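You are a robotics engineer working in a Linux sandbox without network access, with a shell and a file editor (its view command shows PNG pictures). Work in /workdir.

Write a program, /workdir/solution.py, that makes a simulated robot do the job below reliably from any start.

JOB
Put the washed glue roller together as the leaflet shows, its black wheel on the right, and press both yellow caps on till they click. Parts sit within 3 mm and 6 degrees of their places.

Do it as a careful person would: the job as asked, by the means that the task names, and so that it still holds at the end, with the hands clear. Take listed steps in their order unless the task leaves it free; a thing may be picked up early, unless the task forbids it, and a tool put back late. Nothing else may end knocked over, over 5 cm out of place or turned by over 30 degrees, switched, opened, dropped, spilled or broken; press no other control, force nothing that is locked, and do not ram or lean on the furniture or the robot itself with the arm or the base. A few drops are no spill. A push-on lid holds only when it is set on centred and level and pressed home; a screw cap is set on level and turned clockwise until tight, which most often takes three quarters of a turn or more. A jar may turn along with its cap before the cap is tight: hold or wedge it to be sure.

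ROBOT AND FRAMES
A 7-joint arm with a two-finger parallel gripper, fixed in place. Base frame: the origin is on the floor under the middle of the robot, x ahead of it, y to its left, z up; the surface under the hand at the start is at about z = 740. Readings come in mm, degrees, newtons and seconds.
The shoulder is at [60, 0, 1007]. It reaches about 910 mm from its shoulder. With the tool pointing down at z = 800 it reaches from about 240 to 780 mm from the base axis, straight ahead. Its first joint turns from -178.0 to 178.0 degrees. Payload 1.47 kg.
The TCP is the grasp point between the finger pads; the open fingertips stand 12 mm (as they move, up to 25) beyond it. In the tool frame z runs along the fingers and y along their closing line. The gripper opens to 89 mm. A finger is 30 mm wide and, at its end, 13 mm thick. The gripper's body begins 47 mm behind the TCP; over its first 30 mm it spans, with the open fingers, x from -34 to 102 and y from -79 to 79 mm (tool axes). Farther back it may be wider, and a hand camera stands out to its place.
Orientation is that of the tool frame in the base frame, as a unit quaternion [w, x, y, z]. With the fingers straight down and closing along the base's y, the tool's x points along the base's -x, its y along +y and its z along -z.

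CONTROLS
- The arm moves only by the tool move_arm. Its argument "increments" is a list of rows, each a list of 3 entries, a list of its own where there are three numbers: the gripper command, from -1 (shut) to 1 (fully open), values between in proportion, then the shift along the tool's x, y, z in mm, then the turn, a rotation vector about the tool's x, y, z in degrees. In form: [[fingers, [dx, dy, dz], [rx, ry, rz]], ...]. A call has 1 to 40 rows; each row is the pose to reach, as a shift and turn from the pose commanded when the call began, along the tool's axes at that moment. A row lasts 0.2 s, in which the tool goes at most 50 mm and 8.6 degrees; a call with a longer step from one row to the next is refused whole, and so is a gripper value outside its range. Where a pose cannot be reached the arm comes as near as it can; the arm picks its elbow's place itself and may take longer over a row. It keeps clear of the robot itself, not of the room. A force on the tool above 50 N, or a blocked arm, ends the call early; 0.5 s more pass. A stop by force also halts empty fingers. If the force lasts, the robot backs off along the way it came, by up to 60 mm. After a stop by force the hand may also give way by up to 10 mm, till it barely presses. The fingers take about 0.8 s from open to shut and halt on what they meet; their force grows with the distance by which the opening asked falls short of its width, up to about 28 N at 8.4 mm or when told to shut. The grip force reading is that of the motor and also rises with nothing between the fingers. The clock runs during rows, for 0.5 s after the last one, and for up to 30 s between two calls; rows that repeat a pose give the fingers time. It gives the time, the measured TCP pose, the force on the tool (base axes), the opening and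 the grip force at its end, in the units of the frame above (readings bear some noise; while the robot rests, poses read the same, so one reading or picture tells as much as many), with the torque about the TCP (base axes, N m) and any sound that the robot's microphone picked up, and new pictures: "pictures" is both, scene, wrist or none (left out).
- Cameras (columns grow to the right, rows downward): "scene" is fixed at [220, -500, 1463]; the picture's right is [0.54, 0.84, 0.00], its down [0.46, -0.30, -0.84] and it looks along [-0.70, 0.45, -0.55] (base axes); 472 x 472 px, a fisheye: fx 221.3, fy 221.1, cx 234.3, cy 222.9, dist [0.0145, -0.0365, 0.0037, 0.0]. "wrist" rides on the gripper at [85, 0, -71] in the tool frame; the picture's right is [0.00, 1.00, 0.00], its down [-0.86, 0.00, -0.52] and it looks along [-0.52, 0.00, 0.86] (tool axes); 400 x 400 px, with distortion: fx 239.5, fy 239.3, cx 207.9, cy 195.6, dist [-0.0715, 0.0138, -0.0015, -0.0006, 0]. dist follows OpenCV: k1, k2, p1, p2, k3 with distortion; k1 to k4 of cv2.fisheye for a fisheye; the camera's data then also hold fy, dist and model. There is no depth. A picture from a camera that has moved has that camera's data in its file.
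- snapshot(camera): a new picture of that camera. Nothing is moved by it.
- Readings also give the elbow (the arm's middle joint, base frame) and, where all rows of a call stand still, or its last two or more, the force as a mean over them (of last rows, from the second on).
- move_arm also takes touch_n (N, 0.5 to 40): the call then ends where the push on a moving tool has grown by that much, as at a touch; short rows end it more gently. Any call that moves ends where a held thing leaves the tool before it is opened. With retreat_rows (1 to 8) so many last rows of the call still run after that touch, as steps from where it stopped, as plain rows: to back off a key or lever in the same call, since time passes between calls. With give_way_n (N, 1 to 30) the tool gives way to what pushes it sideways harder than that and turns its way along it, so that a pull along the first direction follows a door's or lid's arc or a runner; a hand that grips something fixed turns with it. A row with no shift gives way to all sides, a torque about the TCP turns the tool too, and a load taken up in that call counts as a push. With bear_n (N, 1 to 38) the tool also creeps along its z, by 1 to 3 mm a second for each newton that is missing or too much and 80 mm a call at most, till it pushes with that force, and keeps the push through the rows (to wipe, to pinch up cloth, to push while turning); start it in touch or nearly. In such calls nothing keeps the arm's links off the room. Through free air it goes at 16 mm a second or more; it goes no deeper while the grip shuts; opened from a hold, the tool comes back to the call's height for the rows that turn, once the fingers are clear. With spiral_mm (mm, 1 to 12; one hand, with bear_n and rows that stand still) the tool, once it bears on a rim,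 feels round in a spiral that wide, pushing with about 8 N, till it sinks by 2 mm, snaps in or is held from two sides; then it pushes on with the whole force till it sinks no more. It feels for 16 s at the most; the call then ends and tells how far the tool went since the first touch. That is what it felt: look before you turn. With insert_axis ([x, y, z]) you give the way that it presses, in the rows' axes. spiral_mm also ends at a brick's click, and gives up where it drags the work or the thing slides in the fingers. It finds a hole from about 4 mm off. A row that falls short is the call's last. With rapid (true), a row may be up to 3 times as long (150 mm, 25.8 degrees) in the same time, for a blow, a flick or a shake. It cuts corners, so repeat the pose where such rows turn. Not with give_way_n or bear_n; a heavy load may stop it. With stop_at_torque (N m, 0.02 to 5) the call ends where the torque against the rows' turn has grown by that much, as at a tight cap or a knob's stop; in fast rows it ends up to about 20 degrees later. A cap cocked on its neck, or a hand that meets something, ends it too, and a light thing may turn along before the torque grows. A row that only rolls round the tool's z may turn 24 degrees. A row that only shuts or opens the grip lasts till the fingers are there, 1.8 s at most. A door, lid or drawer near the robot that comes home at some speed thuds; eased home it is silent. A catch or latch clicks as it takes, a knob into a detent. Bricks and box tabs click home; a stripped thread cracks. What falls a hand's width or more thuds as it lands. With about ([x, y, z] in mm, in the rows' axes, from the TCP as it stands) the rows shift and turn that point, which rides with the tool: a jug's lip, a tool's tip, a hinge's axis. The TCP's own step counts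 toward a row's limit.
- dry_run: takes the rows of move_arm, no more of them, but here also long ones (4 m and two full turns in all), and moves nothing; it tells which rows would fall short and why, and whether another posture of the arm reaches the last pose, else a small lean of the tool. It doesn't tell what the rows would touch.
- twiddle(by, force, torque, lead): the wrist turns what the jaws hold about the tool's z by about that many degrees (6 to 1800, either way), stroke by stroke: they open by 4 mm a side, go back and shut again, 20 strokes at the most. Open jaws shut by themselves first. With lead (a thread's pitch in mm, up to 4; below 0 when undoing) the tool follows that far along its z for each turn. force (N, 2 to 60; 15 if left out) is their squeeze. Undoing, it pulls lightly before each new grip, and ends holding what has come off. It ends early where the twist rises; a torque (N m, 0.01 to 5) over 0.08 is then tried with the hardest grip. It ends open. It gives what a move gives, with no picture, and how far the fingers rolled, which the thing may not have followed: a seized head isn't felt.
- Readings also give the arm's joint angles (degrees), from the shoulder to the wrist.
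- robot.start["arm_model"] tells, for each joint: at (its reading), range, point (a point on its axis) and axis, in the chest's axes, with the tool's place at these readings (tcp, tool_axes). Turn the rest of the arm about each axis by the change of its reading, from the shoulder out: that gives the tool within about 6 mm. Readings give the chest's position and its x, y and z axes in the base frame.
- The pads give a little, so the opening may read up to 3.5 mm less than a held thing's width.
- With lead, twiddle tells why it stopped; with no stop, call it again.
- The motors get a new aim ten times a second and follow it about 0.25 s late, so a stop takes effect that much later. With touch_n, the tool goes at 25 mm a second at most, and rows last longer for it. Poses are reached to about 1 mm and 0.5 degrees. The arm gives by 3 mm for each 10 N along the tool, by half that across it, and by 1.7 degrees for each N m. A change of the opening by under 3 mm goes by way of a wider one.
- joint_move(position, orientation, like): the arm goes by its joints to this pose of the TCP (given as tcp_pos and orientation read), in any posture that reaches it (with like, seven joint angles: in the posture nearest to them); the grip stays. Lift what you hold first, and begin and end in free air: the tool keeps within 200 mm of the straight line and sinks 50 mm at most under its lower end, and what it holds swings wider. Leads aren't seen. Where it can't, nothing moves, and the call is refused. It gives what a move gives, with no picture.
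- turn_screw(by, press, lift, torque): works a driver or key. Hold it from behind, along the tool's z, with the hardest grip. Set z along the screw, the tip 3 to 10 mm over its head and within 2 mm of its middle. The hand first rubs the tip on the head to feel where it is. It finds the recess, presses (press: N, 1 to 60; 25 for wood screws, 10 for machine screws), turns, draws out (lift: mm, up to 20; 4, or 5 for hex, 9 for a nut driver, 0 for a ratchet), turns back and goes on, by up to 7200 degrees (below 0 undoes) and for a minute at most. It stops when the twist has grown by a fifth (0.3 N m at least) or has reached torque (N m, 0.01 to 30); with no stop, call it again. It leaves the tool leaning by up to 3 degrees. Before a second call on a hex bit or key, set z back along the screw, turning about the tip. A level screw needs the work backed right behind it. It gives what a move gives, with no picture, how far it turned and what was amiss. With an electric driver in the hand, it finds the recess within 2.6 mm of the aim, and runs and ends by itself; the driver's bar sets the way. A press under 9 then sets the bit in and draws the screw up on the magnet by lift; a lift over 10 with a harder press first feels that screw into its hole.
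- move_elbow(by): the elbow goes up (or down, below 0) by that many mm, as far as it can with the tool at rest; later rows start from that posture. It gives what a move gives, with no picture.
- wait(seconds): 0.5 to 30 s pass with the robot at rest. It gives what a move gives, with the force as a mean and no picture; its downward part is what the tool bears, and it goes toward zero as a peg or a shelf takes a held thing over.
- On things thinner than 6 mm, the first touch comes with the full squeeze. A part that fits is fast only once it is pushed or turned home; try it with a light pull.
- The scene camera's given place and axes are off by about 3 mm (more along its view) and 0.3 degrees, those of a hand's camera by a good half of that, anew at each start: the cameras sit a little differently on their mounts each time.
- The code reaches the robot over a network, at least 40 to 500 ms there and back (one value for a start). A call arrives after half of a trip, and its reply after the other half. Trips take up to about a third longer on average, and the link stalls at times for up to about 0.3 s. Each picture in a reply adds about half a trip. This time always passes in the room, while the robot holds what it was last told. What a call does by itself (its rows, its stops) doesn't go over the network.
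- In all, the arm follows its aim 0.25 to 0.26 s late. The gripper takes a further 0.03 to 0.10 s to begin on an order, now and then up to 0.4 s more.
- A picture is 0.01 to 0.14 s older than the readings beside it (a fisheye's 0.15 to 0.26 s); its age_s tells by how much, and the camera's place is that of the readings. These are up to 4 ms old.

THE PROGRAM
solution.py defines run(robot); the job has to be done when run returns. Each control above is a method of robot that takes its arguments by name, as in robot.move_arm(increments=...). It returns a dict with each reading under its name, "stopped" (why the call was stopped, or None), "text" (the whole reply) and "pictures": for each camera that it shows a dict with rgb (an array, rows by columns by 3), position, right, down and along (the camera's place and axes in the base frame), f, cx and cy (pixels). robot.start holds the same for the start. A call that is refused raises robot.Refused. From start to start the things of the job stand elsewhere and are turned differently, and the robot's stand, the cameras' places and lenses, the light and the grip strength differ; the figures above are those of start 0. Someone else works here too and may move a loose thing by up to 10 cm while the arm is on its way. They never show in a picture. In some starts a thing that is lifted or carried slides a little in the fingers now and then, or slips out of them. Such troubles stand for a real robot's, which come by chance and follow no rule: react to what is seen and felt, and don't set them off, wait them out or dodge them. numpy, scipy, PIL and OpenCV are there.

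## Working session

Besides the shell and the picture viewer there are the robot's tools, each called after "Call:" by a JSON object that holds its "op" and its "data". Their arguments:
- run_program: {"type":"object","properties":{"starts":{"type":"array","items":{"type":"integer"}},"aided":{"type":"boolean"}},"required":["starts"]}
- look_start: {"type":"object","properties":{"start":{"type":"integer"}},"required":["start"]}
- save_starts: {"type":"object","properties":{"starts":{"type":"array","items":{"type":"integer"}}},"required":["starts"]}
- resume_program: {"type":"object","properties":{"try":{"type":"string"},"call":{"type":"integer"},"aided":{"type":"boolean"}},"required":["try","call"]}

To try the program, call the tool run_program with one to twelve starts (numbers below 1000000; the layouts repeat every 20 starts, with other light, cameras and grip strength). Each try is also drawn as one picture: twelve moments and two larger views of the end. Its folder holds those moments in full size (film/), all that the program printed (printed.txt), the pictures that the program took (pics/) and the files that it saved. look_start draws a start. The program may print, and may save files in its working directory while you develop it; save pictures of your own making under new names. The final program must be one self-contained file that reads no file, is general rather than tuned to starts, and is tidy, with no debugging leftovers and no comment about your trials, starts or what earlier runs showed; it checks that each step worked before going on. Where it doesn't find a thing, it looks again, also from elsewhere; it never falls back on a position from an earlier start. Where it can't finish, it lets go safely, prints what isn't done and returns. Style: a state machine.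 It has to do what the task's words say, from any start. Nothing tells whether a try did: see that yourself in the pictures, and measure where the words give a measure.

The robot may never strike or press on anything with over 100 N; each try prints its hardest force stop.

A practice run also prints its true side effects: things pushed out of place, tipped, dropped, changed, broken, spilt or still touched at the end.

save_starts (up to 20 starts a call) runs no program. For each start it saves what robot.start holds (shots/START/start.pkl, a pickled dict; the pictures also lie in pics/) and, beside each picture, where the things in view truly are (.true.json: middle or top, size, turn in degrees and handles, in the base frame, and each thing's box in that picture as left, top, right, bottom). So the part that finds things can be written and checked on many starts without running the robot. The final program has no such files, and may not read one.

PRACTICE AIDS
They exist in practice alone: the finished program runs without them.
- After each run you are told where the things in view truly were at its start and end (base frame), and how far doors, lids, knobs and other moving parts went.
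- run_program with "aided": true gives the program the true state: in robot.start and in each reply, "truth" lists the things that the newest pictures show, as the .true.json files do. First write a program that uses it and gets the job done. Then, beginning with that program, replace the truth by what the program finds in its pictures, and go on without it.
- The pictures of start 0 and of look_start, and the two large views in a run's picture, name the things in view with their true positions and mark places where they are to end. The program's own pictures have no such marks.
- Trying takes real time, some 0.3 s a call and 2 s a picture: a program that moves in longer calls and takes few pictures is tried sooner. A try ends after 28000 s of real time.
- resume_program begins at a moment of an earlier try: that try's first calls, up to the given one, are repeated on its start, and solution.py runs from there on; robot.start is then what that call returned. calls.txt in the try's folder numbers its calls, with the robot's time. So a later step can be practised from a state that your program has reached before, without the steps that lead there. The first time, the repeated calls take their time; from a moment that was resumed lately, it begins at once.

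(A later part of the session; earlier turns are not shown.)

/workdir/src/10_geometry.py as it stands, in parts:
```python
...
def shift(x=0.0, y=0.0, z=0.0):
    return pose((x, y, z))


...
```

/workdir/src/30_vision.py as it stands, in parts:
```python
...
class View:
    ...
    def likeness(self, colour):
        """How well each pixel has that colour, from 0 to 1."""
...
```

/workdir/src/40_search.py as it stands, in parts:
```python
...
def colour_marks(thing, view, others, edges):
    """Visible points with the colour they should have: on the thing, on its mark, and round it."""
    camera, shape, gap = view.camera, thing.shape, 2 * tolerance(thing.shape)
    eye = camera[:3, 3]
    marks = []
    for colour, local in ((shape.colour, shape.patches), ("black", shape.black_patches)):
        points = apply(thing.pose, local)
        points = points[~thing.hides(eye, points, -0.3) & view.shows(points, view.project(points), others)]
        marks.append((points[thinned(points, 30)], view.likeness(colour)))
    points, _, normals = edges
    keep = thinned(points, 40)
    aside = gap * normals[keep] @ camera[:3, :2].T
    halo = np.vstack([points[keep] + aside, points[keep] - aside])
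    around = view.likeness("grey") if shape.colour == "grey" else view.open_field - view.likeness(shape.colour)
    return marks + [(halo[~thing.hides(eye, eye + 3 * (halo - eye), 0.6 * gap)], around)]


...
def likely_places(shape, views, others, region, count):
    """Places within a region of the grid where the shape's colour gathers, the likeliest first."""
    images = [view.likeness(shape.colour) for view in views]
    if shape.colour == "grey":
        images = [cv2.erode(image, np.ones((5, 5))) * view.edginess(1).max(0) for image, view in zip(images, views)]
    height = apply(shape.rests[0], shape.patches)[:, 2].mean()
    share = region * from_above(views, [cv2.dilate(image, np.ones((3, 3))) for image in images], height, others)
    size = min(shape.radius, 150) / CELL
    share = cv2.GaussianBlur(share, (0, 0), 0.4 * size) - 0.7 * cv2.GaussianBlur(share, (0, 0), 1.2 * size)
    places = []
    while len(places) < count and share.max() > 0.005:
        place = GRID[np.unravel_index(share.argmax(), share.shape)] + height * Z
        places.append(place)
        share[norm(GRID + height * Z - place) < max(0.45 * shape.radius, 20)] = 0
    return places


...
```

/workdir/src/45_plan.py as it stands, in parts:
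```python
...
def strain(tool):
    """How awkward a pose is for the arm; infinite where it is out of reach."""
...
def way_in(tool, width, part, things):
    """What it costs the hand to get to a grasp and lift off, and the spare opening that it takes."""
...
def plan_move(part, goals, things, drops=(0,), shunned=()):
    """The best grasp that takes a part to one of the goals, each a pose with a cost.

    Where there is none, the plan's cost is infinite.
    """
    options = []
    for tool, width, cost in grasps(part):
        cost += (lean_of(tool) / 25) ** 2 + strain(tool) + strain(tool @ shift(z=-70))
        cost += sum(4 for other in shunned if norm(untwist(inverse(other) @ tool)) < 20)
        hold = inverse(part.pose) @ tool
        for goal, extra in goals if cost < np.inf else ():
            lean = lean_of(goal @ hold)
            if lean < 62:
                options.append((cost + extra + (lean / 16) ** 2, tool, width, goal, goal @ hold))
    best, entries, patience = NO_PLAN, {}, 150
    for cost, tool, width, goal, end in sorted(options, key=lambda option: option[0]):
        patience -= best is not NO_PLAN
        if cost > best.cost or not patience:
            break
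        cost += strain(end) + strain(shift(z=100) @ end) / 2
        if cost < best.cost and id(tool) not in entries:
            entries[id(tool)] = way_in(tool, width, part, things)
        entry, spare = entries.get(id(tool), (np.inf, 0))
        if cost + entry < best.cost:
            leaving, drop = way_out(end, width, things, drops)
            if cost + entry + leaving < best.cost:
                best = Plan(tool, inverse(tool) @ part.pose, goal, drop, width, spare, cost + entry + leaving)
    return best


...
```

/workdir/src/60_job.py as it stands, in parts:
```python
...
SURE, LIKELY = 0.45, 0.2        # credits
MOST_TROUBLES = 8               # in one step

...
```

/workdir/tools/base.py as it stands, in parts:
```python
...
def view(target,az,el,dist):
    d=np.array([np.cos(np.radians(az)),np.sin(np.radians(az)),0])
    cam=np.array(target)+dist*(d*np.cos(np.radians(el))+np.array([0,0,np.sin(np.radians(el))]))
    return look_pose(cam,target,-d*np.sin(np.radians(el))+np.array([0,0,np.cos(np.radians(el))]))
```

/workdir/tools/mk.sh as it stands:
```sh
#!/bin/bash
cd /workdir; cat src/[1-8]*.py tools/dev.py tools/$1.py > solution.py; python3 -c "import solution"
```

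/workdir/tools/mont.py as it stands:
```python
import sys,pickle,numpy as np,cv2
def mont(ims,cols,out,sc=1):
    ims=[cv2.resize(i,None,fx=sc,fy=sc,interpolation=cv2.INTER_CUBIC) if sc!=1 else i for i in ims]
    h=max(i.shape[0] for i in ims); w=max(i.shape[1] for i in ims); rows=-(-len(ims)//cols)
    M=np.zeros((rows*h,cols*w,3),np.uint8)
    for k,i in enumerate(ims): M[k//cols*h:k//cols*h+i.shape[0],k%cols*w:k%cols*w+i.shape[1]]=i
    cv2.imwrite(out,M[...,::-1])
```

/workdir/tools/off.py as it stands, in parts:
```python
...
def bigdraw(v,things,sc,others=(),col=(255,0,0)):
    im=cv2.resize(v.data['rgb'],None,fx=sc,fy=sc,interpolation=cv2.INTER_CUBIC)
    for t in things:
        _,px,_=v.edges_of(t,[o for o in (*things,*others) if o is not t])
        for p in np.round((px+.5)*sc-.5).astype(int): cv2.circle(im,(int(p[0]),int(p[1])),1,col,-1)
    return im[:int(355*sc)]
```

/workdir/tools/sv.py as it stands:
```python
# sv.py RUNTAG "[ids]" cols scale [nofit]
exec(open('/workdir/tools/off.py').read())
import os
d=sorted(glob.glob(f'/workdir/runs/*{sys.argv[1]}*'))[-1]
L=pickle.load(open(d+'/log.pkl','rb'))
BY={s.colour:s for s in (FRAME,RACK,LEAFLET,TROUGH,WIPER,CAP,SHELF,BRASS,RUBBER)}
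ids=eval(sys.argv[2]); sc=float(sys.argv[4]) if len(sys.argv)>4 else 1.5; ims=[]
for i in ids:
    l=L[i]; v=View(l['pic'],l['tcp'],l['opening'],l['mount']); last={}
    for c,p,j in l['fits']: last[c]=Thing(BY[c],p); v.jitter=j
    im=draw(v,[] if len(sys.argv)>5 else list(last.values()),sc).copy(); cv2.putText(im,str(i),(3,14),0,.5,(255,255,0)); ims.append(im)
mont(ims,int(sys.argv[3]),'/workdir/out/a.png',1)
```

```bash
cd /workdir; for r in 5 7; do awk '/== carry/{f=1} f{print} /does not sit/{exit}' runs/014_start$r/log.txt | cut -c1-200; done
```

```text
== carry [trough] t=72.6 cpu=19
  look #15
    fit grey [15] moved=[-0.   0.2 -1.2  0.   1.1  0.3] sup=0.76/225 cr=0.39 cl=0.48
    fit red [15] moved=[ 0.1 -0.2  0.3  0.   0.   0.2] sup=0.87/160 cr=0.76 cl=0.56
  look #16
    fit grey [16] moved=[-0.   0.1 -1.2 -0.1  1.2  0.3] sup=0.81/224 cr=0.42 cl=0.50
    fit red [16] moved=[ 0.2 -0.2  0.3  0.   0.1  0. ] sup=0.89/193 cr=0.80 cl=0.53
  look #17
    fit grey [17] moved=[ 0.   0.1 -1.2 -0.2  1.2  0.2] sup=0.81/224 cr=0.42 cl=0.50
    fit red [17] moved=[ 0.4 -0.6 -0.3  0.   0.  -0. ] sup=0.74/192 cr=0.67 cl=0.51
== insert [trough] t=86.6 cpu=20
   mv t=95.1 {'touch_n': 4} asked=[   0.     0.  -102.9] went=[ -2.1  -1.2 -93.6] F=[-0.5, -0.9, 0.0] w=56.3 lift=7.3  stopped in row 13: TOUCH; the commanded po
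   mv t=101.1 {'bear_n': 8, 'spiral_mm': 2.5} asked=[0. 0. 0.] went=[ 1.7  1.2 -6. ] F=[0.3, 0.1, -0.6] w=56.3 lift=1.3  stopped in row 6: it sank and bears again, or is held from two sides; the comma
   mv t=102.4 {} asked=[0. 0. 0.] went=[0. 0. 0.] F=[-0.1, -0.1, -0.8] w=62.2  
   mv t=107.6 {'touch_n': 12} asked=[  0.    0.  108.7] went=[ -0.4  -1.7 110. ] F=[0.3, 0.2, -0.2] w=62.2  
== check [trough] t=107.6 cpu=20
   mv t=109.0 {} asked=[0. 0. 0.] went=[0. 0. 0.] F=[0.1, 0.7, 0.5] w=88.9  
  look #18
  look #19
    fit red [18, 19] moved=[-0.1  0.5  0.3  0.  -0.  -0. ] sup=0.92/1069 cr=0.90 cl=0.54
    fit grey [18, 19] moved=[-1.4 -0.2 -0.  -0.9 -0.1 -0.1] sup=0.81/422 cr=0.16 cl=0.56
    misfit 1.5 mm 1.0 deg [-1.3 -0.7 -0.3]
!!  Trouble('it does not sit in its place')
== carry [trough] t=63.0 cpu=18
  look #13
    fit grey [13] moved=[-0.2 -0.2 -0.7 -0.1  0.2 -0. ] sup=0.76/170 cr=0.35 cl=0.49
    fit red [13] moved=[ 0.7 -0.4  0.3 -0.   0.   0.3] sup=0.86/162 cr=0.76 cl=0.58
  look #14
    fit grey [14] moved=[-0.3 -0.2 -0.7  0.   0.3 -0. ] sup=0.73/170 cr=0.33 cl=0.49
    fit red [14] moved=[ 1.1 -0.8  0.3  0.  -0.   0.3] sup=0.86/200 cr=0.78 cl=0.57
  look #15
    fit grey [15] moved=[-0.3 -0.2 -0.6 -0.   0.3 -0. ] sup=0.75/170 cr=0.33 cl=0.48
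    fit red [15] moved=[ 1.5 -0.3  0.2  0.  -0.   0.3] sup=0.78/173 cr=0.67 cl=0.49
== insert [trough] t=76.3 cpu=20
   mv t=84.9 {'touch_n': 4} asked=[   0.     0.  -101.9] went=[ -0.8  -0.4 -98.9] F=[0.8, 0.2, 0.3] w=55.9 lift=1.0  stopped in row 15: TOUCH; the commanded po
   mv t=86.5 {} asked=[0. 0. 0.] went=[0. 0. 0.] F=[-1.3, -1.0, 0.8] w=61.0  
   mv t=91.7 {'touch_n': 12} asked=[ -0.    0.  109.2] went=[ -1.5   1.9 110. ] F=[0.5, 0.1, 0.1] w=61.0  
== check [trough] t=91.7 cpu=20
   mv t=93.2 {} asked=[0. 0. 0.] went=[0.2 0.  0. ] F=[0.9, -0.2, 0.0] w=88.8  
  look #16
  look #17
    fit red [16, 17] moved=[ 0.1 -0.1 -0.   0.   0.   0.1] sup=0.90/1080 cr=0.87 cl=0.54
    fit grey [16, 17] moved=[-0.5 -0.5 -0.2 -0.3 -0.9  0.5] sup=0.90/437 cr=0.18 cl=0.62
    misfit 0.8 mm 1.1 deg [-0.7 -0.4 -0.2]
!!  Trouble('it does not sit in its place')
```

```bash
cd /workdir && python3 - <<'E'
p='src/40_search.py'; s=open(p).read()
s=s.replace('''    around = view.likeness("grey") if shape.colour == "grey" else view.open_field - view.likeness(shape.colour)
''','''    if shape.colour == "grey":
        around = np.maximum(view.likeness("grey"), view.likeness("red"))
    else:
        around = view.open_field - view.likeness(shape.colour)
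''')
open(p,'w').write(s)
p='src/45_plan.py'; s=open(p).read()
s=s.replace('''        cost += strain(end) + strain(shift(z=100) @ end) / 2
        if cost < best.cost and id(tool) not in entries:
            entries[id(tool)] = way_in(tool, width, part, things)
        entry, spare = entries.get(id(tool), (np.inf, 0))
        if cost + entry < best.cost:
''','''        if id(tool) not in entries:
            entries[id(tool)] = way_in(tool, width, part, things)
        entry, spare = entries[id(tool)]
        if cost + entry < best.cost:
            cost += strain(end) + strain(shift(z=100) @ end) / 2
        if cost + entry < best.cost:
''')
open(p,'w').write(s)
p='src/60_job.py'; s=open(p).read()
s=s.replace("MOST_TROUBLES = 8 ","MOST_TROUBLES = 4 ")
open(p,'w').write(s)
E
tools/mk.sh none
```

```text
(no output)
```

Call:
{"op": "run_program", "data": {"starts": [5,7,4,9], "aided": true}}

```text
start 5: the program ran to its end; ended at 653 s after 238 calls; force stops 0; side effects: none; picture: runs/015_start5/film.png
truly, at the start (base frame, mm): roller frame middle [389.0, -26.0, 793.0], turned -97.0 degrees; glue trough middle [336.0, 273.0, 754.0], turned 69.0 degrees; glue wiper middle [498.0, -240.0, 774.0], turned -90.0 degrees; brass roller middle [344.0, -249.0, 778.0], turned -90.0 degrees; rubber roller middle [424.0, -240.0, 774.0], turned -90.0 degrees; feed shelf middle [507.0, 288.0, 745.0], turned -85.0 degrees; bearing cap middle [439.0, 217.0, 750.0], turned -69.0 degrees; bearing cap middle [467.0, 143.0, 750.0], turned -132.0 degrees; roller leaflet middle [686.0, 55.0, 873.0], turned -93.0 degrees
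truly, at the end (base frame, mm): roller frame middle [389.0, -26.0, 793.0], turned -97.0 degrees; glue trough middle [401.0, -28.0, 766.0], turned -97.0 degrees; glue wiper middle [426.0, -30.0, 814.0], turned -97.0 degrees; brass roller middle [401.0, -37.0, 796.0], turned -97.0 degrees; rubber roller middle [424.0, -240.0, 774.0], turned -90.0 degrees; feed shelf middle [507.0, 288.0, 745.0], turned -85.0 degrees; bearing cap middle [439.0, 217.0, 750.0], turned -69.0 degrees; bearing cap middle [467.0, 143.0, 750.0], turned -132.0 degrees; roller leaflet middle [686.0, 55.0, 873.0], turned -93.0 degrees
trough: it slipped out of the fingers
trough: it is not where it was
trough: it slipped out of the fingers
brass roller: it does not sit in its place
brass roller: the fingers did not close on it
brass roller: the fingers did not close on it
brass roller: the fingers did not close on it
Not done: brass roller, rubber roller, right cap, left cap, shelf

start 7: the program ran to its end; ended at 592 s after 187 calls; force stops 0; side effects: none; picture: runs/015_start7/film.png
truly, at the start (base frame, mm): roller frame middle [307.0, 409.0, 793.0], turned -31.0 degrees; glue trough middle [85.0, 459.0, 754.0], turned -67.0 degrees; glue wiper middle [522.0, 253.0, 774.0], turned -45.0 degrees; brass roller middle [419.0, 138.0, 778.0], turned -45.0 degrees; rubber roller middle [469.0, 201.0, 774.0], turned -45.0 degrees; feed shelf middle [145.0, 536.0, 745.0], turned -46.0 degrees; bearing cap middle [198.0, 643.0, 750.0], turned 154.0 degrees; bearing cap middle [231.0, 704.0, 750.0], turned -152.0 degrees
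truly, at the end (base frame, mm): roller frame middle [307.0, 409.0, 793.0], turned -31.0 degrees; glue trough middle [315.0, 420.0, 766.0], turned 150.0 degrees; glue wiper middle [327.0, 442.0, 814.0], turned -31.0 degrees; brass roller middle [323.0, 417.0, 796.0], turned -31.0 degrees; rubber roller middle [469.0, 201.0, 774.0], turned -45.0 degrees; feed shelf middle [145.0, 536.0, 745.0], turned -46.0 degrees; bearing cap middle [198.0, 643.0, 750.0], turned 154.0 degrees; bearing cap middle [231.0, 704.0, 750.0], turned -152.0 degrees; roller leaflet middle [534.0, 537.0, 873.0], turned -39.0 degrees
brass roller: it does not sit in its place
brass roller: the fingers did not close on it
brass roller: the fingers did not close on it
brass roller: the fingers did not close on it
Not done: brass roller, rubber roller, right cap, left cap, shelf

start 4: the program ran to its end; ended at 156 s after 87 calls; force stops 0; side effects: none; picture: runs/015_start4/film.png
truly, at the start (base frame, mm): roller frame middle [428.0, 67.0, 793.0], turned -83.0 degrees; glue trough middle [368.0, 325.0, 754.0], turned 163.0 degrees; glue wiper middle [498.0, -190.0, 774.0], turned -90.0 degrees; brass roller middle [344.0, -199.0, 778.0], turned -90.0 degrees; rubber roller middle [424.0, -190.0, 774.0], turned -90.0 degrees; feed shelf middle [512.0, 362.0, 745.0], turned -117.0 degrees; bearing cap middle [473.0, 265.0, 750.0], turned 29.0 degrees; bearing cap middle [539.0, 215.0, 750.0], turned 28.0 degrees; roller leaflet middle [705.0, 17.0, 873.0], turned -96.0 degrees
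truly, at the end (base frame, mm): roller frame middle [428.0, 67.0, 793.0], turned -83.0 degrees; glue trough middle [370.0, 326.0, 754.0], turned 163.0 degrees; glue wiper middle [498.0, -190.0, 774.0], turned -90.0 degrees; brass roller middle [344.0, -199.0, 778.0], turned -90.0 degrees; rubber roller middle [424.0, -190.0, 774.0], turned -90.0 degrees; feed shelf middle [512.0, 362.0, 745.0], turned -117.0 degrees; bearing cap middle [473.0, 265.0, 750.0], turned 29.0 degrees; bearing cap middle [539.0, 215.0, 750.0], turned 28.0 degrees
trough: the frame is not where it was
trough: the frame is not where it was
trough: it did not go in
trough: the frame is not where it was
Not done: trough, wiper, brass roller, rubber roller, right cap, left cap, shelf

start 9: the program ran to its end; ended at 251 s after 131 calls; force stops 0; side effects: gr wiper is still touched; picture: runs/015_start9/film.png
truly, at the start (base frame, mm): roller frame middle [332.0, 447.0, 793.0], turned -17.0 degrees; glue trough middle [16.0, 578.0, 754.0], turned 150.0 degrees; glue wiper middle [522.0, 324.0, 774.0], turned -45.0 degrees; brass roller middle [419.0, 208.0, 778.0], turned -45.0 degrees; rubber roller middle [469.0, 271.0, 774.0], turned -45.0 degrees; feed shelf middle [80.0, 649.0, 745.0], turned 139.0 degrees; bearing cap middle [246.0, 671.0, 750.0], turned -102.0 degrees; bearing cap middle [188.0, 513.0, 750.0], turned 89.0 degrees; roller leaflet middle [571.0, 602.0, 873.0], turned -49.0 degrees
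truly, at the end (base frame, mm): roller frame middle [332.0, 447.0, 793.0], turned -17.0 degrees; glue trough middle [338.0, 460.0, 766.0], turned -17.0 degrees; glue wiper middle [346.0, 482.0, 824.0], turned -17.0 degrees; brass roller middle [419.0, 208.0, 778.0], turned -45.0 degrees; rubber roller middle [469.0, 271.0, 774.0], turned -45.0 degrees; feed shelf middle [80.0, 649.0, 745.0], turned 139.0 degrees; bearing cap middle [246.0, 671.0, 750.0], turned -102.0 degrees; bearing cap middle [188.0, 513.0, 750.0], turned 89.0 degrees; roller leaflet middle [571.0, 602.0, 873.0], turned -49.0 degrees
wiper: it did not go in
wiper: it did not go in
wiper: it did not go in
wiper: it did not go in
wiper: there is no clear way
Not done: wiper, brass roller, rubber roller, right cap, left cap, shelf
```

```bash
cd /workdir; awk '/== pick/{f=1} f{print} /does not sit/{exit}' runs/015_start5/log.txt | grep -v "look #" | cut -c1-170 | sed 's/; the command.*//' | head -150
```

```text
== pick [trough] t=67.5 cpu=28
   mv t=74.9 {} asked=[0. 0. 0.] went=[ 0.2 -0.1  0.1] F=[0.2, -0.1, -0.1] w=76.0  
    fit grey [12] moved=[-0.  -1.3  0.3 -0.   0.   0.1] sup=0.98/232 cr=0.90 cl=0.67
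   mv t=78.2 {'touch_n': 5} asked=[  5.5   6.3 -44.5] went=[  5.4   4.1 -42.1] F=[-0.3, -0.6, -0.4] w=76.0  
    fit grey [13] moved=[-0.8  0.8  0.4 -0.   0.  -0.1] sup=0.86/232 cr=0.79 cl=0.60
   mv t=80.6 {'touch_n': 5} asked=[  1.4   6.9 -23.2] went=[  1.7   8.8 -23.5] F=[0.0, 0.8, 0.0] w=76.0  
   mv t=82.2 {} asked=[0. 0. 0.] went=[-0.1 -0.1  0.1] F=[-0.3, -0.1, -0.8] w=55.9  
   mv t=84.6 {'touch_n': 12} asked=[-0. -0. 45.] went=[-0.3  1.7 37.3] F=[1.1, 1.0, 0.5] w=0.1 lift=26.0  stopped in row 5: the held thing left the tool
!!  Trouble('it slipped out of the fingers')
== recover [trough] t=84.6 cpu=29
   mv t=88.8 {'touch_n': 12} asked=[ 0.   0.  84.1] went=[ 1.8 -0.9 84. ] F=[0.0, -0.2, 0.6] w=0.1  
== locate [trough] t=88.8 cpu=29
   mv t=90.8 {} asked=[0. 0. 0.] went=[ 0.   0.  -0.1] F=[-0.1, 0.3, -0.2] w=88.7  
    fit grey [14, 15] moved=[-0.4 -0.6  0.  -0.   0.   0.8] sup=0.15/540 cr=0.13 cl=0.10
    search grey -> [327.6 260.7 753.5] [149. 101.   0.] sup=0.63 cr=0.58 3s
    fit grey [14, 15] moved=[ 0.7  1.4 -0.3 -0.8  0.2 -0. ] sup=0.65/180 cr=0.59 cl=0.38
== choose_grasp [trough] t=96.6 cpu=32
    plan w=56+20 lean=0/0 drop=0 cost=30.0 staging=True at=[328. 261. 771.]
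== pick [trough] t=96.6 cpu=34
   mv t=106.1 {} asked=[0. 0. 0.] went=[0.3 0.  0.1] F=[0.8, 0.6, -0.4] w=75.9  
    fit grey [16] moved=[-0.7  0.5  0.  -0.   0.   0.2] sup=0.76/60 cr=0.56 cl=0.45
   mv t=109.5 {'touch_n': 5} asked=[  1.8  -1.2 -50.2] went=[ -0.3  -2.6 -53.9] F=[0.5, 0.1, -0.1] w=75.9  
    fit grey [17] moved=[-0.3 -0.1 -0.   0.  -0.  -0. ] sup=0.42/32 cr=0.22 cl=0.15
!!  Trouble('it is not where it was')
== recover [trough] t=109.5 cpu=34
   mv t=115.0 {'touch_n': 12} asked=[  0.    0.  110.8] went=[  2.4  -0.5 111.1] F=[-0.1, -0.7, 0.6] w=75.9  
== locate [trough] t=115.0 cpu=34
   mv t=116.4 {} asked=[0. 0. 0.] went=[ 0.1  0.  -0.1] F=[0.5, -0.1, -0.4] w=88.7  
    fit grey [18, 19] moved=[-0.   0.8  0.  -0.   0.   0. ] sup=0.67/180 cr=0.61 cl=0.39
    fit grey [18, 19] moved=[ 0.2  0.2  0.9 -0.7  0.1 -0. ] sup=0.68/180 cr=0.63 cl=0.40
== choose_grasp [trough] t=122.2 cpu=35
    plan w=56+20 lean=12/12 drop=0 cost=31.4 staging=True at=[335. 280. 774.]
== pick [trough] t=122.2 cpu=36
   mv t=128.8 {} asked=[0. 0. 0.] went=[ 0.1 -0.1  0.1] F=[-0.9, 0.3, -0.4] w=75.7  
    fit grey [20] moved=[ 0.1  1.2 -0.  -0.   0.  -0.1] sup=0.75/32 cr=0.49 cl=0.53
   mv t=131.9 {'touch_n': 5} asked=[ -5.4  -7.3 -45.1] went=[ -7.6  -4.8 -45.4] F=[0.7, -0.6, 0.0] w=75.7  
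    fit grey [21] moved=[-0.2 -0.3  0.  -0.  -0.   1.4] sup=0.58/32 cr=0.42 cl=0.18
   mv t=134.1 {'touch_n': 5} asked=[ -0.3  -7.4 -21. ] went=[  1.1  -8.2 -20.4] F=[0.2, -0.2, 0.2] w=75.7  
   mv t=135.7 {} asked=[0. 0. 0.] went=[ 0.  -0.1  0.1] F=[-0.2, 0.2, -0.5] w=56.3  
   mv t=138.3 {'touch_n': 12} asked=[ 0.  0. 45.] went=[ 1.  -0.3 42.1] F=[-0.2, -0.4, -0.5] w=56.3 lift=42.9  
    fit grey [22] moved=[-0.7 -1.7  1.3  0.1  1.8 -0.1] sup=0.62/32 cr=0.38 cl=0.23
    HOLD [-2.5 -0.  -2.5  0.1  5.6 -0.1] cl=0.26
== set_down [trough] t=138.3 cpu=38
   mv t=143.6 {} asked=[ 18.4 -13.5  -4.6] went=[ 16.3 -13.6  -5.6] F=[0.5, -0.9, -0.3] w=0.3 lift=142.8  stopped in row 7: the held thing left the tool
!!  Trouble('it slipped out of the fingers')
== recover [trough] t=143.6 cpu=38
   mv t=144.8 {'touch_n': 12} asked=[ 0. -0. 10.] went=[1.2 0.6 8.3] F=[0.1, -0.4, 0.3] w=0.3  
== locate [trough] t=144.8 cpu=38
   mv t=146.8 {} asked=[0. 0. 0.] went=[-0.1  0.1 -0.1] F=[0.1, -0.2, 0.2] w=88.9  
    fit grey [23, 24] moved=[ 0.7 -0.1  0.   0.   0.  -0.8] sup=0.20/530 cr=0.17 cl=0.12
    search grey -> [340.2 265.7 754.1] [-0.  0. 46.] sup=0.75 cr=0.67 3s
    fit grey [23, 24] moved=[ 1.   1.1 -0.4  0.1 -0.8  0.1] sup=0.90/530 cr=0.80 cl=0.60
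    misfit 1.6 mm 0.8 deg [ 1.   1.1 -0.4]
== choose_grasp [trough] t=151.9 cpu=42
    plan w=56+20 lean=12/12 drop=0 cost=1.9 staging=False at=[339. 264. 778.]
== pick [trough] t=151.9 cpu=43
   mv t=161.6 {} asked=[0. 0. 0.] went=[0.  0.1 0. ] F=[0.9, 0.0, 0.6] w=76.2  
    fit grey [25] moved=[ 0.1  1.   0.1  0.  -0.   0. ] sup=0.68/232 cr=0.60 cl=0.47
   mv t=164.7 {'touch_n': 5} asked=[  5.9   7.7 -48. ] went=[  3.9   9.  -47.7] F=[0.2, 0.7, -0.6] w=76.2  
    fit grey [26] moved=[ 1.6  0.6  0.3 -0.  -0.  -0. ] sup=0.94/232 cr=0.86 cl=0.64
   mv t=166.8 {'touch_n': 5} asked=[  6.5   2.9 -21.9] went=[  6.5   3.5 -21.7] F=[0.5, -1.2, 0.2] w=76.2  
   mv t=168.4 {} asked=[0. 0. 0.] went=[ 0.  -0.4  0.4] F=[-0.2, 0.1, 0.0] w=55.9  
   mv t=171.0 {'touch_n': 12} asked=[-0. -0. 45.] went=[ 1.2 -0.6 45.2] F=[-0.2, -0.6, -0.5] w=55.9 lift=34.0  
    fit grey [27] moved=[-0.3  0.4  0.6 -0.1 -0.1  0.1] sup=0.88/199 cr=0.74 cl=0.56
    HOLD [ 0.1  0.5  0.6 -0.1 -0.1  0.1] cl=0.56
== carry [trough] t=171.0 cpu=46
    fit grey [28] moved=[-0.3 -0.4 -0.3 -0.1  0.6 -0. ] sup=0.88/200 cr=0.75 cl=0.54
    fit red [28] moved=[ 0.   0.1  0.6 -0.   0.   0.2] sup=0.80/177 cr=0.72 cl=0.52
    fit grey [29] moved=[-0.2 -0.4 -0.3 -0.1  0.7 -0.1] sup=0.89/199 cr=0.77 cl=0.55
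    fit red [29] moved=[-0.1 -0.7 -1.   0.  -0.   0.3] sup=0.78/197 cr=0.70 cl=0.52
== insert [trough] t=183.2 cpu=47
   mv t=192.0 {'touch_n': 4} asked=[   0.     0.  -100.9] went=[ -0.3  -1.4 -99.1] F=[0.7, -0.1, 0.3] w=55.9 lift=-0.2  stopped in row 15: TOUCH
   mv t=193.4 {} asked=[0. 0. 0.] went=[0. 0. 0.] F=[0.4, 0.8, -0.6] w=61.3  
   mv t=198.6 {'touch_n': 12} asked=[  0.    0.  110.9] went=[ -1.7   1.5 111.4] F=[-0.1, 0.4, 0.0] w=61.3  
== check [trough] t=198.6 cpu=47
   mv t=200.0 {} asked=[0. 0. 0.] went=[ 0.  -0.1  0. ] F=[-0.6, 0.0, 0.9] w=88.7  
    fit red [30, 31] moved=[-0.1  0.2  0.   0.1 -0.   0.1] sup=0.93/1069 cr=0.90 cl=0.55
    fit grey [30, 31] moved=[-1.2 -0.  -0.2 -0.7 -0.2  0.1] sup=0.82/420 cr=0.72 cl=0.58
    misfit 1.1 mm 0.7 deg [-1.1 -0.2 -0.2]
== locate [wiper] t=209.5 cpu=48
    fit blue [32, 33] moved=[ 0.8  2.6 -0.1  0.   0.   1. ] sup=0.92/352 cr=0.62 cl=0.66
    fit blue [32, 33] moved=[-0.2  0.  -0.8  0.3 -0.   0. ] sup=0.91/352 cr=0.63 cl=0.66
== choose_grasp [wiper] t=218.8 cpu=49
    plan w=3+20 lean=0/0 drop=0 cost=0.0 staging=False at=[ 498. -239.  802.]
== pick [wiper] t=218.8 cpu=49
   mv t=227.2 {} asked=[0. 0. 0.] went=[-0.1 -0.1  0. ] F=[0.1, -0.2, 0.6] w=22.9  
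    fit blue [34] moved=[ 0.8 -2.3  0.  -0.   0.   0.2] sup=1.00/166 cr=0.64 cl=0.66
   mv t=230.3 {'touch_n': 5} asked=[  0.6  -2.5 -47.7] went=[  0.3  -2.1 -47.2] F=[0.0, -0.7, 0.7] w=22.9  
    fit blue [35] moved=[-0.2  0.7 -0.   0.  -0.  -0.2] sup=1.00/157 cr=0.76 cl=0.66
   mv t=232.6 {'touch_n': 5} asked=[  0.5   1.  -23.2] went=[  0.9  -0.2 -21.8] F=[0.0, -0.3, -0.2] w=22.9  
   mv t=234.2 {} asked=[0. 0. 0.] went=[-0.4 -0.1  0.1] F=[-1.5, -0.2, -0.3] w=3.2  
   mv t=236.8 {'touch_n': 12} asked=[ 0.  0. 45.] went=[ 1.4  2.9 44.6] F=[-1.0, 0.8, 0.2] w=2.8 lift=5.7  
    fit blue [36] moved=[ 0.3  0.6 -0.1  0.2 -0.1  0.2] sup=1.00/68 cr=0.30 cl=0.69
    HOLD [-0.6  0.3 -0.1  0.2 -0.1  0.2] cl=0.69
== carry [wiper] t=236.8 cpu=53
    fit blue [37] moved=[ 0.6 -0.9  0.2  2.1  0.5 -0.3] sup=0.67/83 cr=0.03 cl=0.48
    HOLD [-0.   0.3 -6.7  3.1  0.2 -0.4] cl=0.65
    fit red [37] moved=[ 0.9 -0.2  0.1 -0.  -0.   0.1] sup=0.92/386 cr=0.87 cl=0.57
    fit blue [38] moved=[-0.2 -0.4  0.3  1.3 -2.3  0.1] sup=0.87/91 cr=0.08 cl=0.56
    fit red [38] moved=[ 0.8  0.1  0.1 -0.  -0.  -0.1] sup=0.92/390 cr=0.87 cl=0.58
    fit blue [39] moved=[-0.4 -0.  -0.2 -2.5 -0.5  0.4] sup=0.99/78 cr=0.52 cl=0.69
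    fit red [39] moved=[ 0.8 -0.2  0.1 -0.  -0.   0. ] sup=0.91/402 cr=0.86 cl=0.56
    fit blue [40] moved=[-0.3 -0.3  0.4  1.4 -2.   0.2] sup=0.87/92 cr=0.11 cl=0.62
    fit red [40] moved=[ 1.3  0.7  0.2 -0.  -0.   0. ] sup=0.94/382 cr=0.89 cl=0.57
    fit blue [41] moved=[-0.4 -0.  -0.2 -2.5 -0.6  0.5] sup=0.97/78 cr=0.56 cl=0.69
    fit red [41] moved=[ 1.2 -0.8 -0.7  0.  -0.   0. ] sup=0.91/408 cr=0.86 cl=0.55
    fit blue [42] moved=[-0.2 -0.   0.2  0.8 -0.2  0. ] sup=0.94/84 cr=0.05 cl=0.68
    fit red [42] moved=[ 0.9 -0.6  0.4 -0.  -0.   0.1] sup=0.93/393 cr=0.88 cl=0.58
== insert [wiper] t=254.9 cpu=57
   mv t=257.7 {'touch_n': 4} asked=[  0.    0.  -64.9] went=[ -0.7   0.8 -25.6] F=[1.9, -0.3, -1.9] w=3.2 lift=37.2  stopped in row 11: TOUCH
   mv t=264.6 {'bear_n': 8, 'spiral_mm': 2.5} asked=[0. 0. 0.] went=[  0.   -0.8 -37.4] F=[0.6, 0.4, 0.5] w=3.2 lift=-0.2  stopped in row 6: it sank and bears again, or i
   mv t=265.8 {} asked=[0. 0. 0.] went=[-0.1 -0.1  0.1] F=[0.6, 0.1, 0.1] w=8.1  
   mv t=268.6 {'touch_n': 12} asked=[ 0.   0.  51.4] went=[ 0.2  1.1 52.4] F=[0.0, -0.6, 0.3] w=8.1  
== check [wiper] t=268.6 cpu=57
   mv t=270.6 {} asked=[0. 0. 0.] went=[ 0.1  0.  -0.1] F=[0.3, 0.6, 0.1] w=88.6  
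    fit red [43, 44] moved=[ 0.2  0.1  0.2  0.   0.1 -0. ] sup=0.90/1235 cr=0.88 cl=0.56
    fit blue [43, 44] moved=[-0.3  0.6 -0.  -0.4  0.4 -0. ] sup=0.91/334 cr=0.75 cl=0.60
    misfit 0.8 mm 0.5 deg [-0.5  0.6 -0.2]
== locate [brass roller] t=277.2 cpu=58
    fit brass [45, 46] moved=[ 0.5 -0.6 -0.1 -0.   0.   0.9] sup=0.85/363 cr=0.46 cl=0.56
    fit brass [45, 46] moved=[-0.2 -0.  -0.5 -0.   0.1 -0. ] sup=0.86/362 cr=0.47 cl=0.56
== choose_grasp [brass roller] t=285.9 cpu=59
    plan w=39.8+20 lean=0/10 drop=21 cost=3.8 staging=False at=[ 344. -276.  794.]
== pick [brass roller] t=285.9 cpu=61
   mv t=295.5 {} asked=[0. 0. 0.] went=[-0.2  0.  -0.1] F=[0.3, -0.1, 0.1] w=59.9  
    fit brass [47] moved=[ 0.3  0.2 -0.  -0.   0.   0. ] sup=0.76/172 cr=0.41 cl=0.39
   mv t=298.8 {'touch_n': 5} asked=[ -0.6  -1.  -50.1] went=[  0.5  -2.4 -51.8] F=[0.4, 0.3, -0.5] w=59.9  
    fit brass [48] moved=[ 0.3 -0.  -0.1 -0.   0.   0.1] sup=0.77/162 cr=0.33 cl=0.37
   mv t=301.0 {'touch_n': 5} asked=[ -0.6   2.1 -21. ] went=[ -0.2   2.3 -21.5] F=[-0.2, 0.0, -0.4] w=59.9  
   mv t=302.6 {} asked=[0. 0. 0.] went=[-0.9  0.4  0.2] F=[-2.2, -0.2, 0.1] w=39.1  
   mv t=305.2 {'touch_n': 12} asked=[-0.  0. 45.] went=[ 1.6 -0.7 44.9] F=[0.7, 0.4, -3.2] w=39.1 lift=25.5  
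    fit brass [49] moved=[0.4 0.  1.4 0.  0.1 0.1] sup=0.73/145 cr=0.42 cl=0.48
    HOLD [-0.   0.5  1.4  0.   0.1  0.1] cl=0.48
== carry [brass roller] t=305.2 cpu=65
    fit brass [50] moved=[ 0.   0.2 -0.6 -0.  -0.2  0.1] sup=0.74/145 cr=0.45 cl=0.43
    fit red [50] moved=[ 0.5 -0.9 -0.1  0.   0.   0.1] sup=0.93/213 cr=0.83 cl=0.52
    fit brass [51] moved=[-0.2 -0.   0.4  0.   0.2  0.1] sup=0.65/143 cr=0.39 cl=0.39
    HOLD [ 0.  -0.1  0.4  0.   0.2  0.1] cl=0.39
    fit red [51] moved=[ 1.   0.2 -0.8 -0.   0.   0. ] sup=0.80/252 cr=0.72 cl=0.52
    fit brass [52] moved=[ 0.1  0.  -0.1 -0.  -0.  -0. ] sup=0.63/143 cr=0.38 cl=0.40
    fit red [52] moved=[ 1.3 -0.5 -0.1 -0.   0.   0.1] sup=0.79/244 cr=0.70 cl=0.52
== insert [brass roller] t=320.1 cpu=70
   mv t=324.0 {'touch_n': 6} asked=[  0.    0.  -36.3] went=[ -1.    1.  -36.1] F=[-0.6, 1.1, -3.6] w=39.1 lift=21.2  
   mv t=325.4 {} asked=[0. 0. 0.] went=[ 0.2 -0.1  0.2] F=[-0.1, -0.5, 0.1] w=44.8  
   mv t=328.9 {'touch_n': 12} asked=[-0.   0.  68.4] went=[-0.4 -1.5 68.8] F=[0.5, -0.8, 0.5] w=44.8  
== check [brass roller] t=328.9 cpu=70
   mv t=330.5 {} asked=[0. 0. 0.] went=[ 0.   0.1 -0.1] F=[-0.2, -0.2, -0.5] w=89.0  
    fit red [53, 54] moved=[ 0.3  0.1  0.  -0.  -0.  -0. ] sup=0.92/1115 cr=0.89 cl=0.55
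    fit brass [53, 54] moved=[ 0.7 -0.4  4.2  0.   0.4  0.6] sup=0.59/238 cr=0.33 cl=0.38
    misfit 4.2 mm 0.7 deg [ 0.5 -0.5  4.1]
```

```bash
cd /workdir && sed -i 's/im=draw(v,\[\] if len(sys.argv)>5 else list(last.values()),sc).copy()/im=bigdraw(v,[] if len(sys.argv)>5 else list(last.values()),sc,col=(0,255,0)).copy()/' tools/sv.py && sed -i 's/for p in np.round((px+.5)\*sc-.5).astype(int): cv2.circle(im,(int(p\[0\]),int(p\[1\])),1,col,-1)/for p in np.round((px+.5)*sc-.5).astype(int): cv2.circle(im,(int(p[0]),int(p[1])),int(sc>=3),col,-1)/' tools/off.py && python3 tools/sv.py 015_start5 "[14,15,22,36,39,40]" 3 1.6
```

```text
(no output)
```

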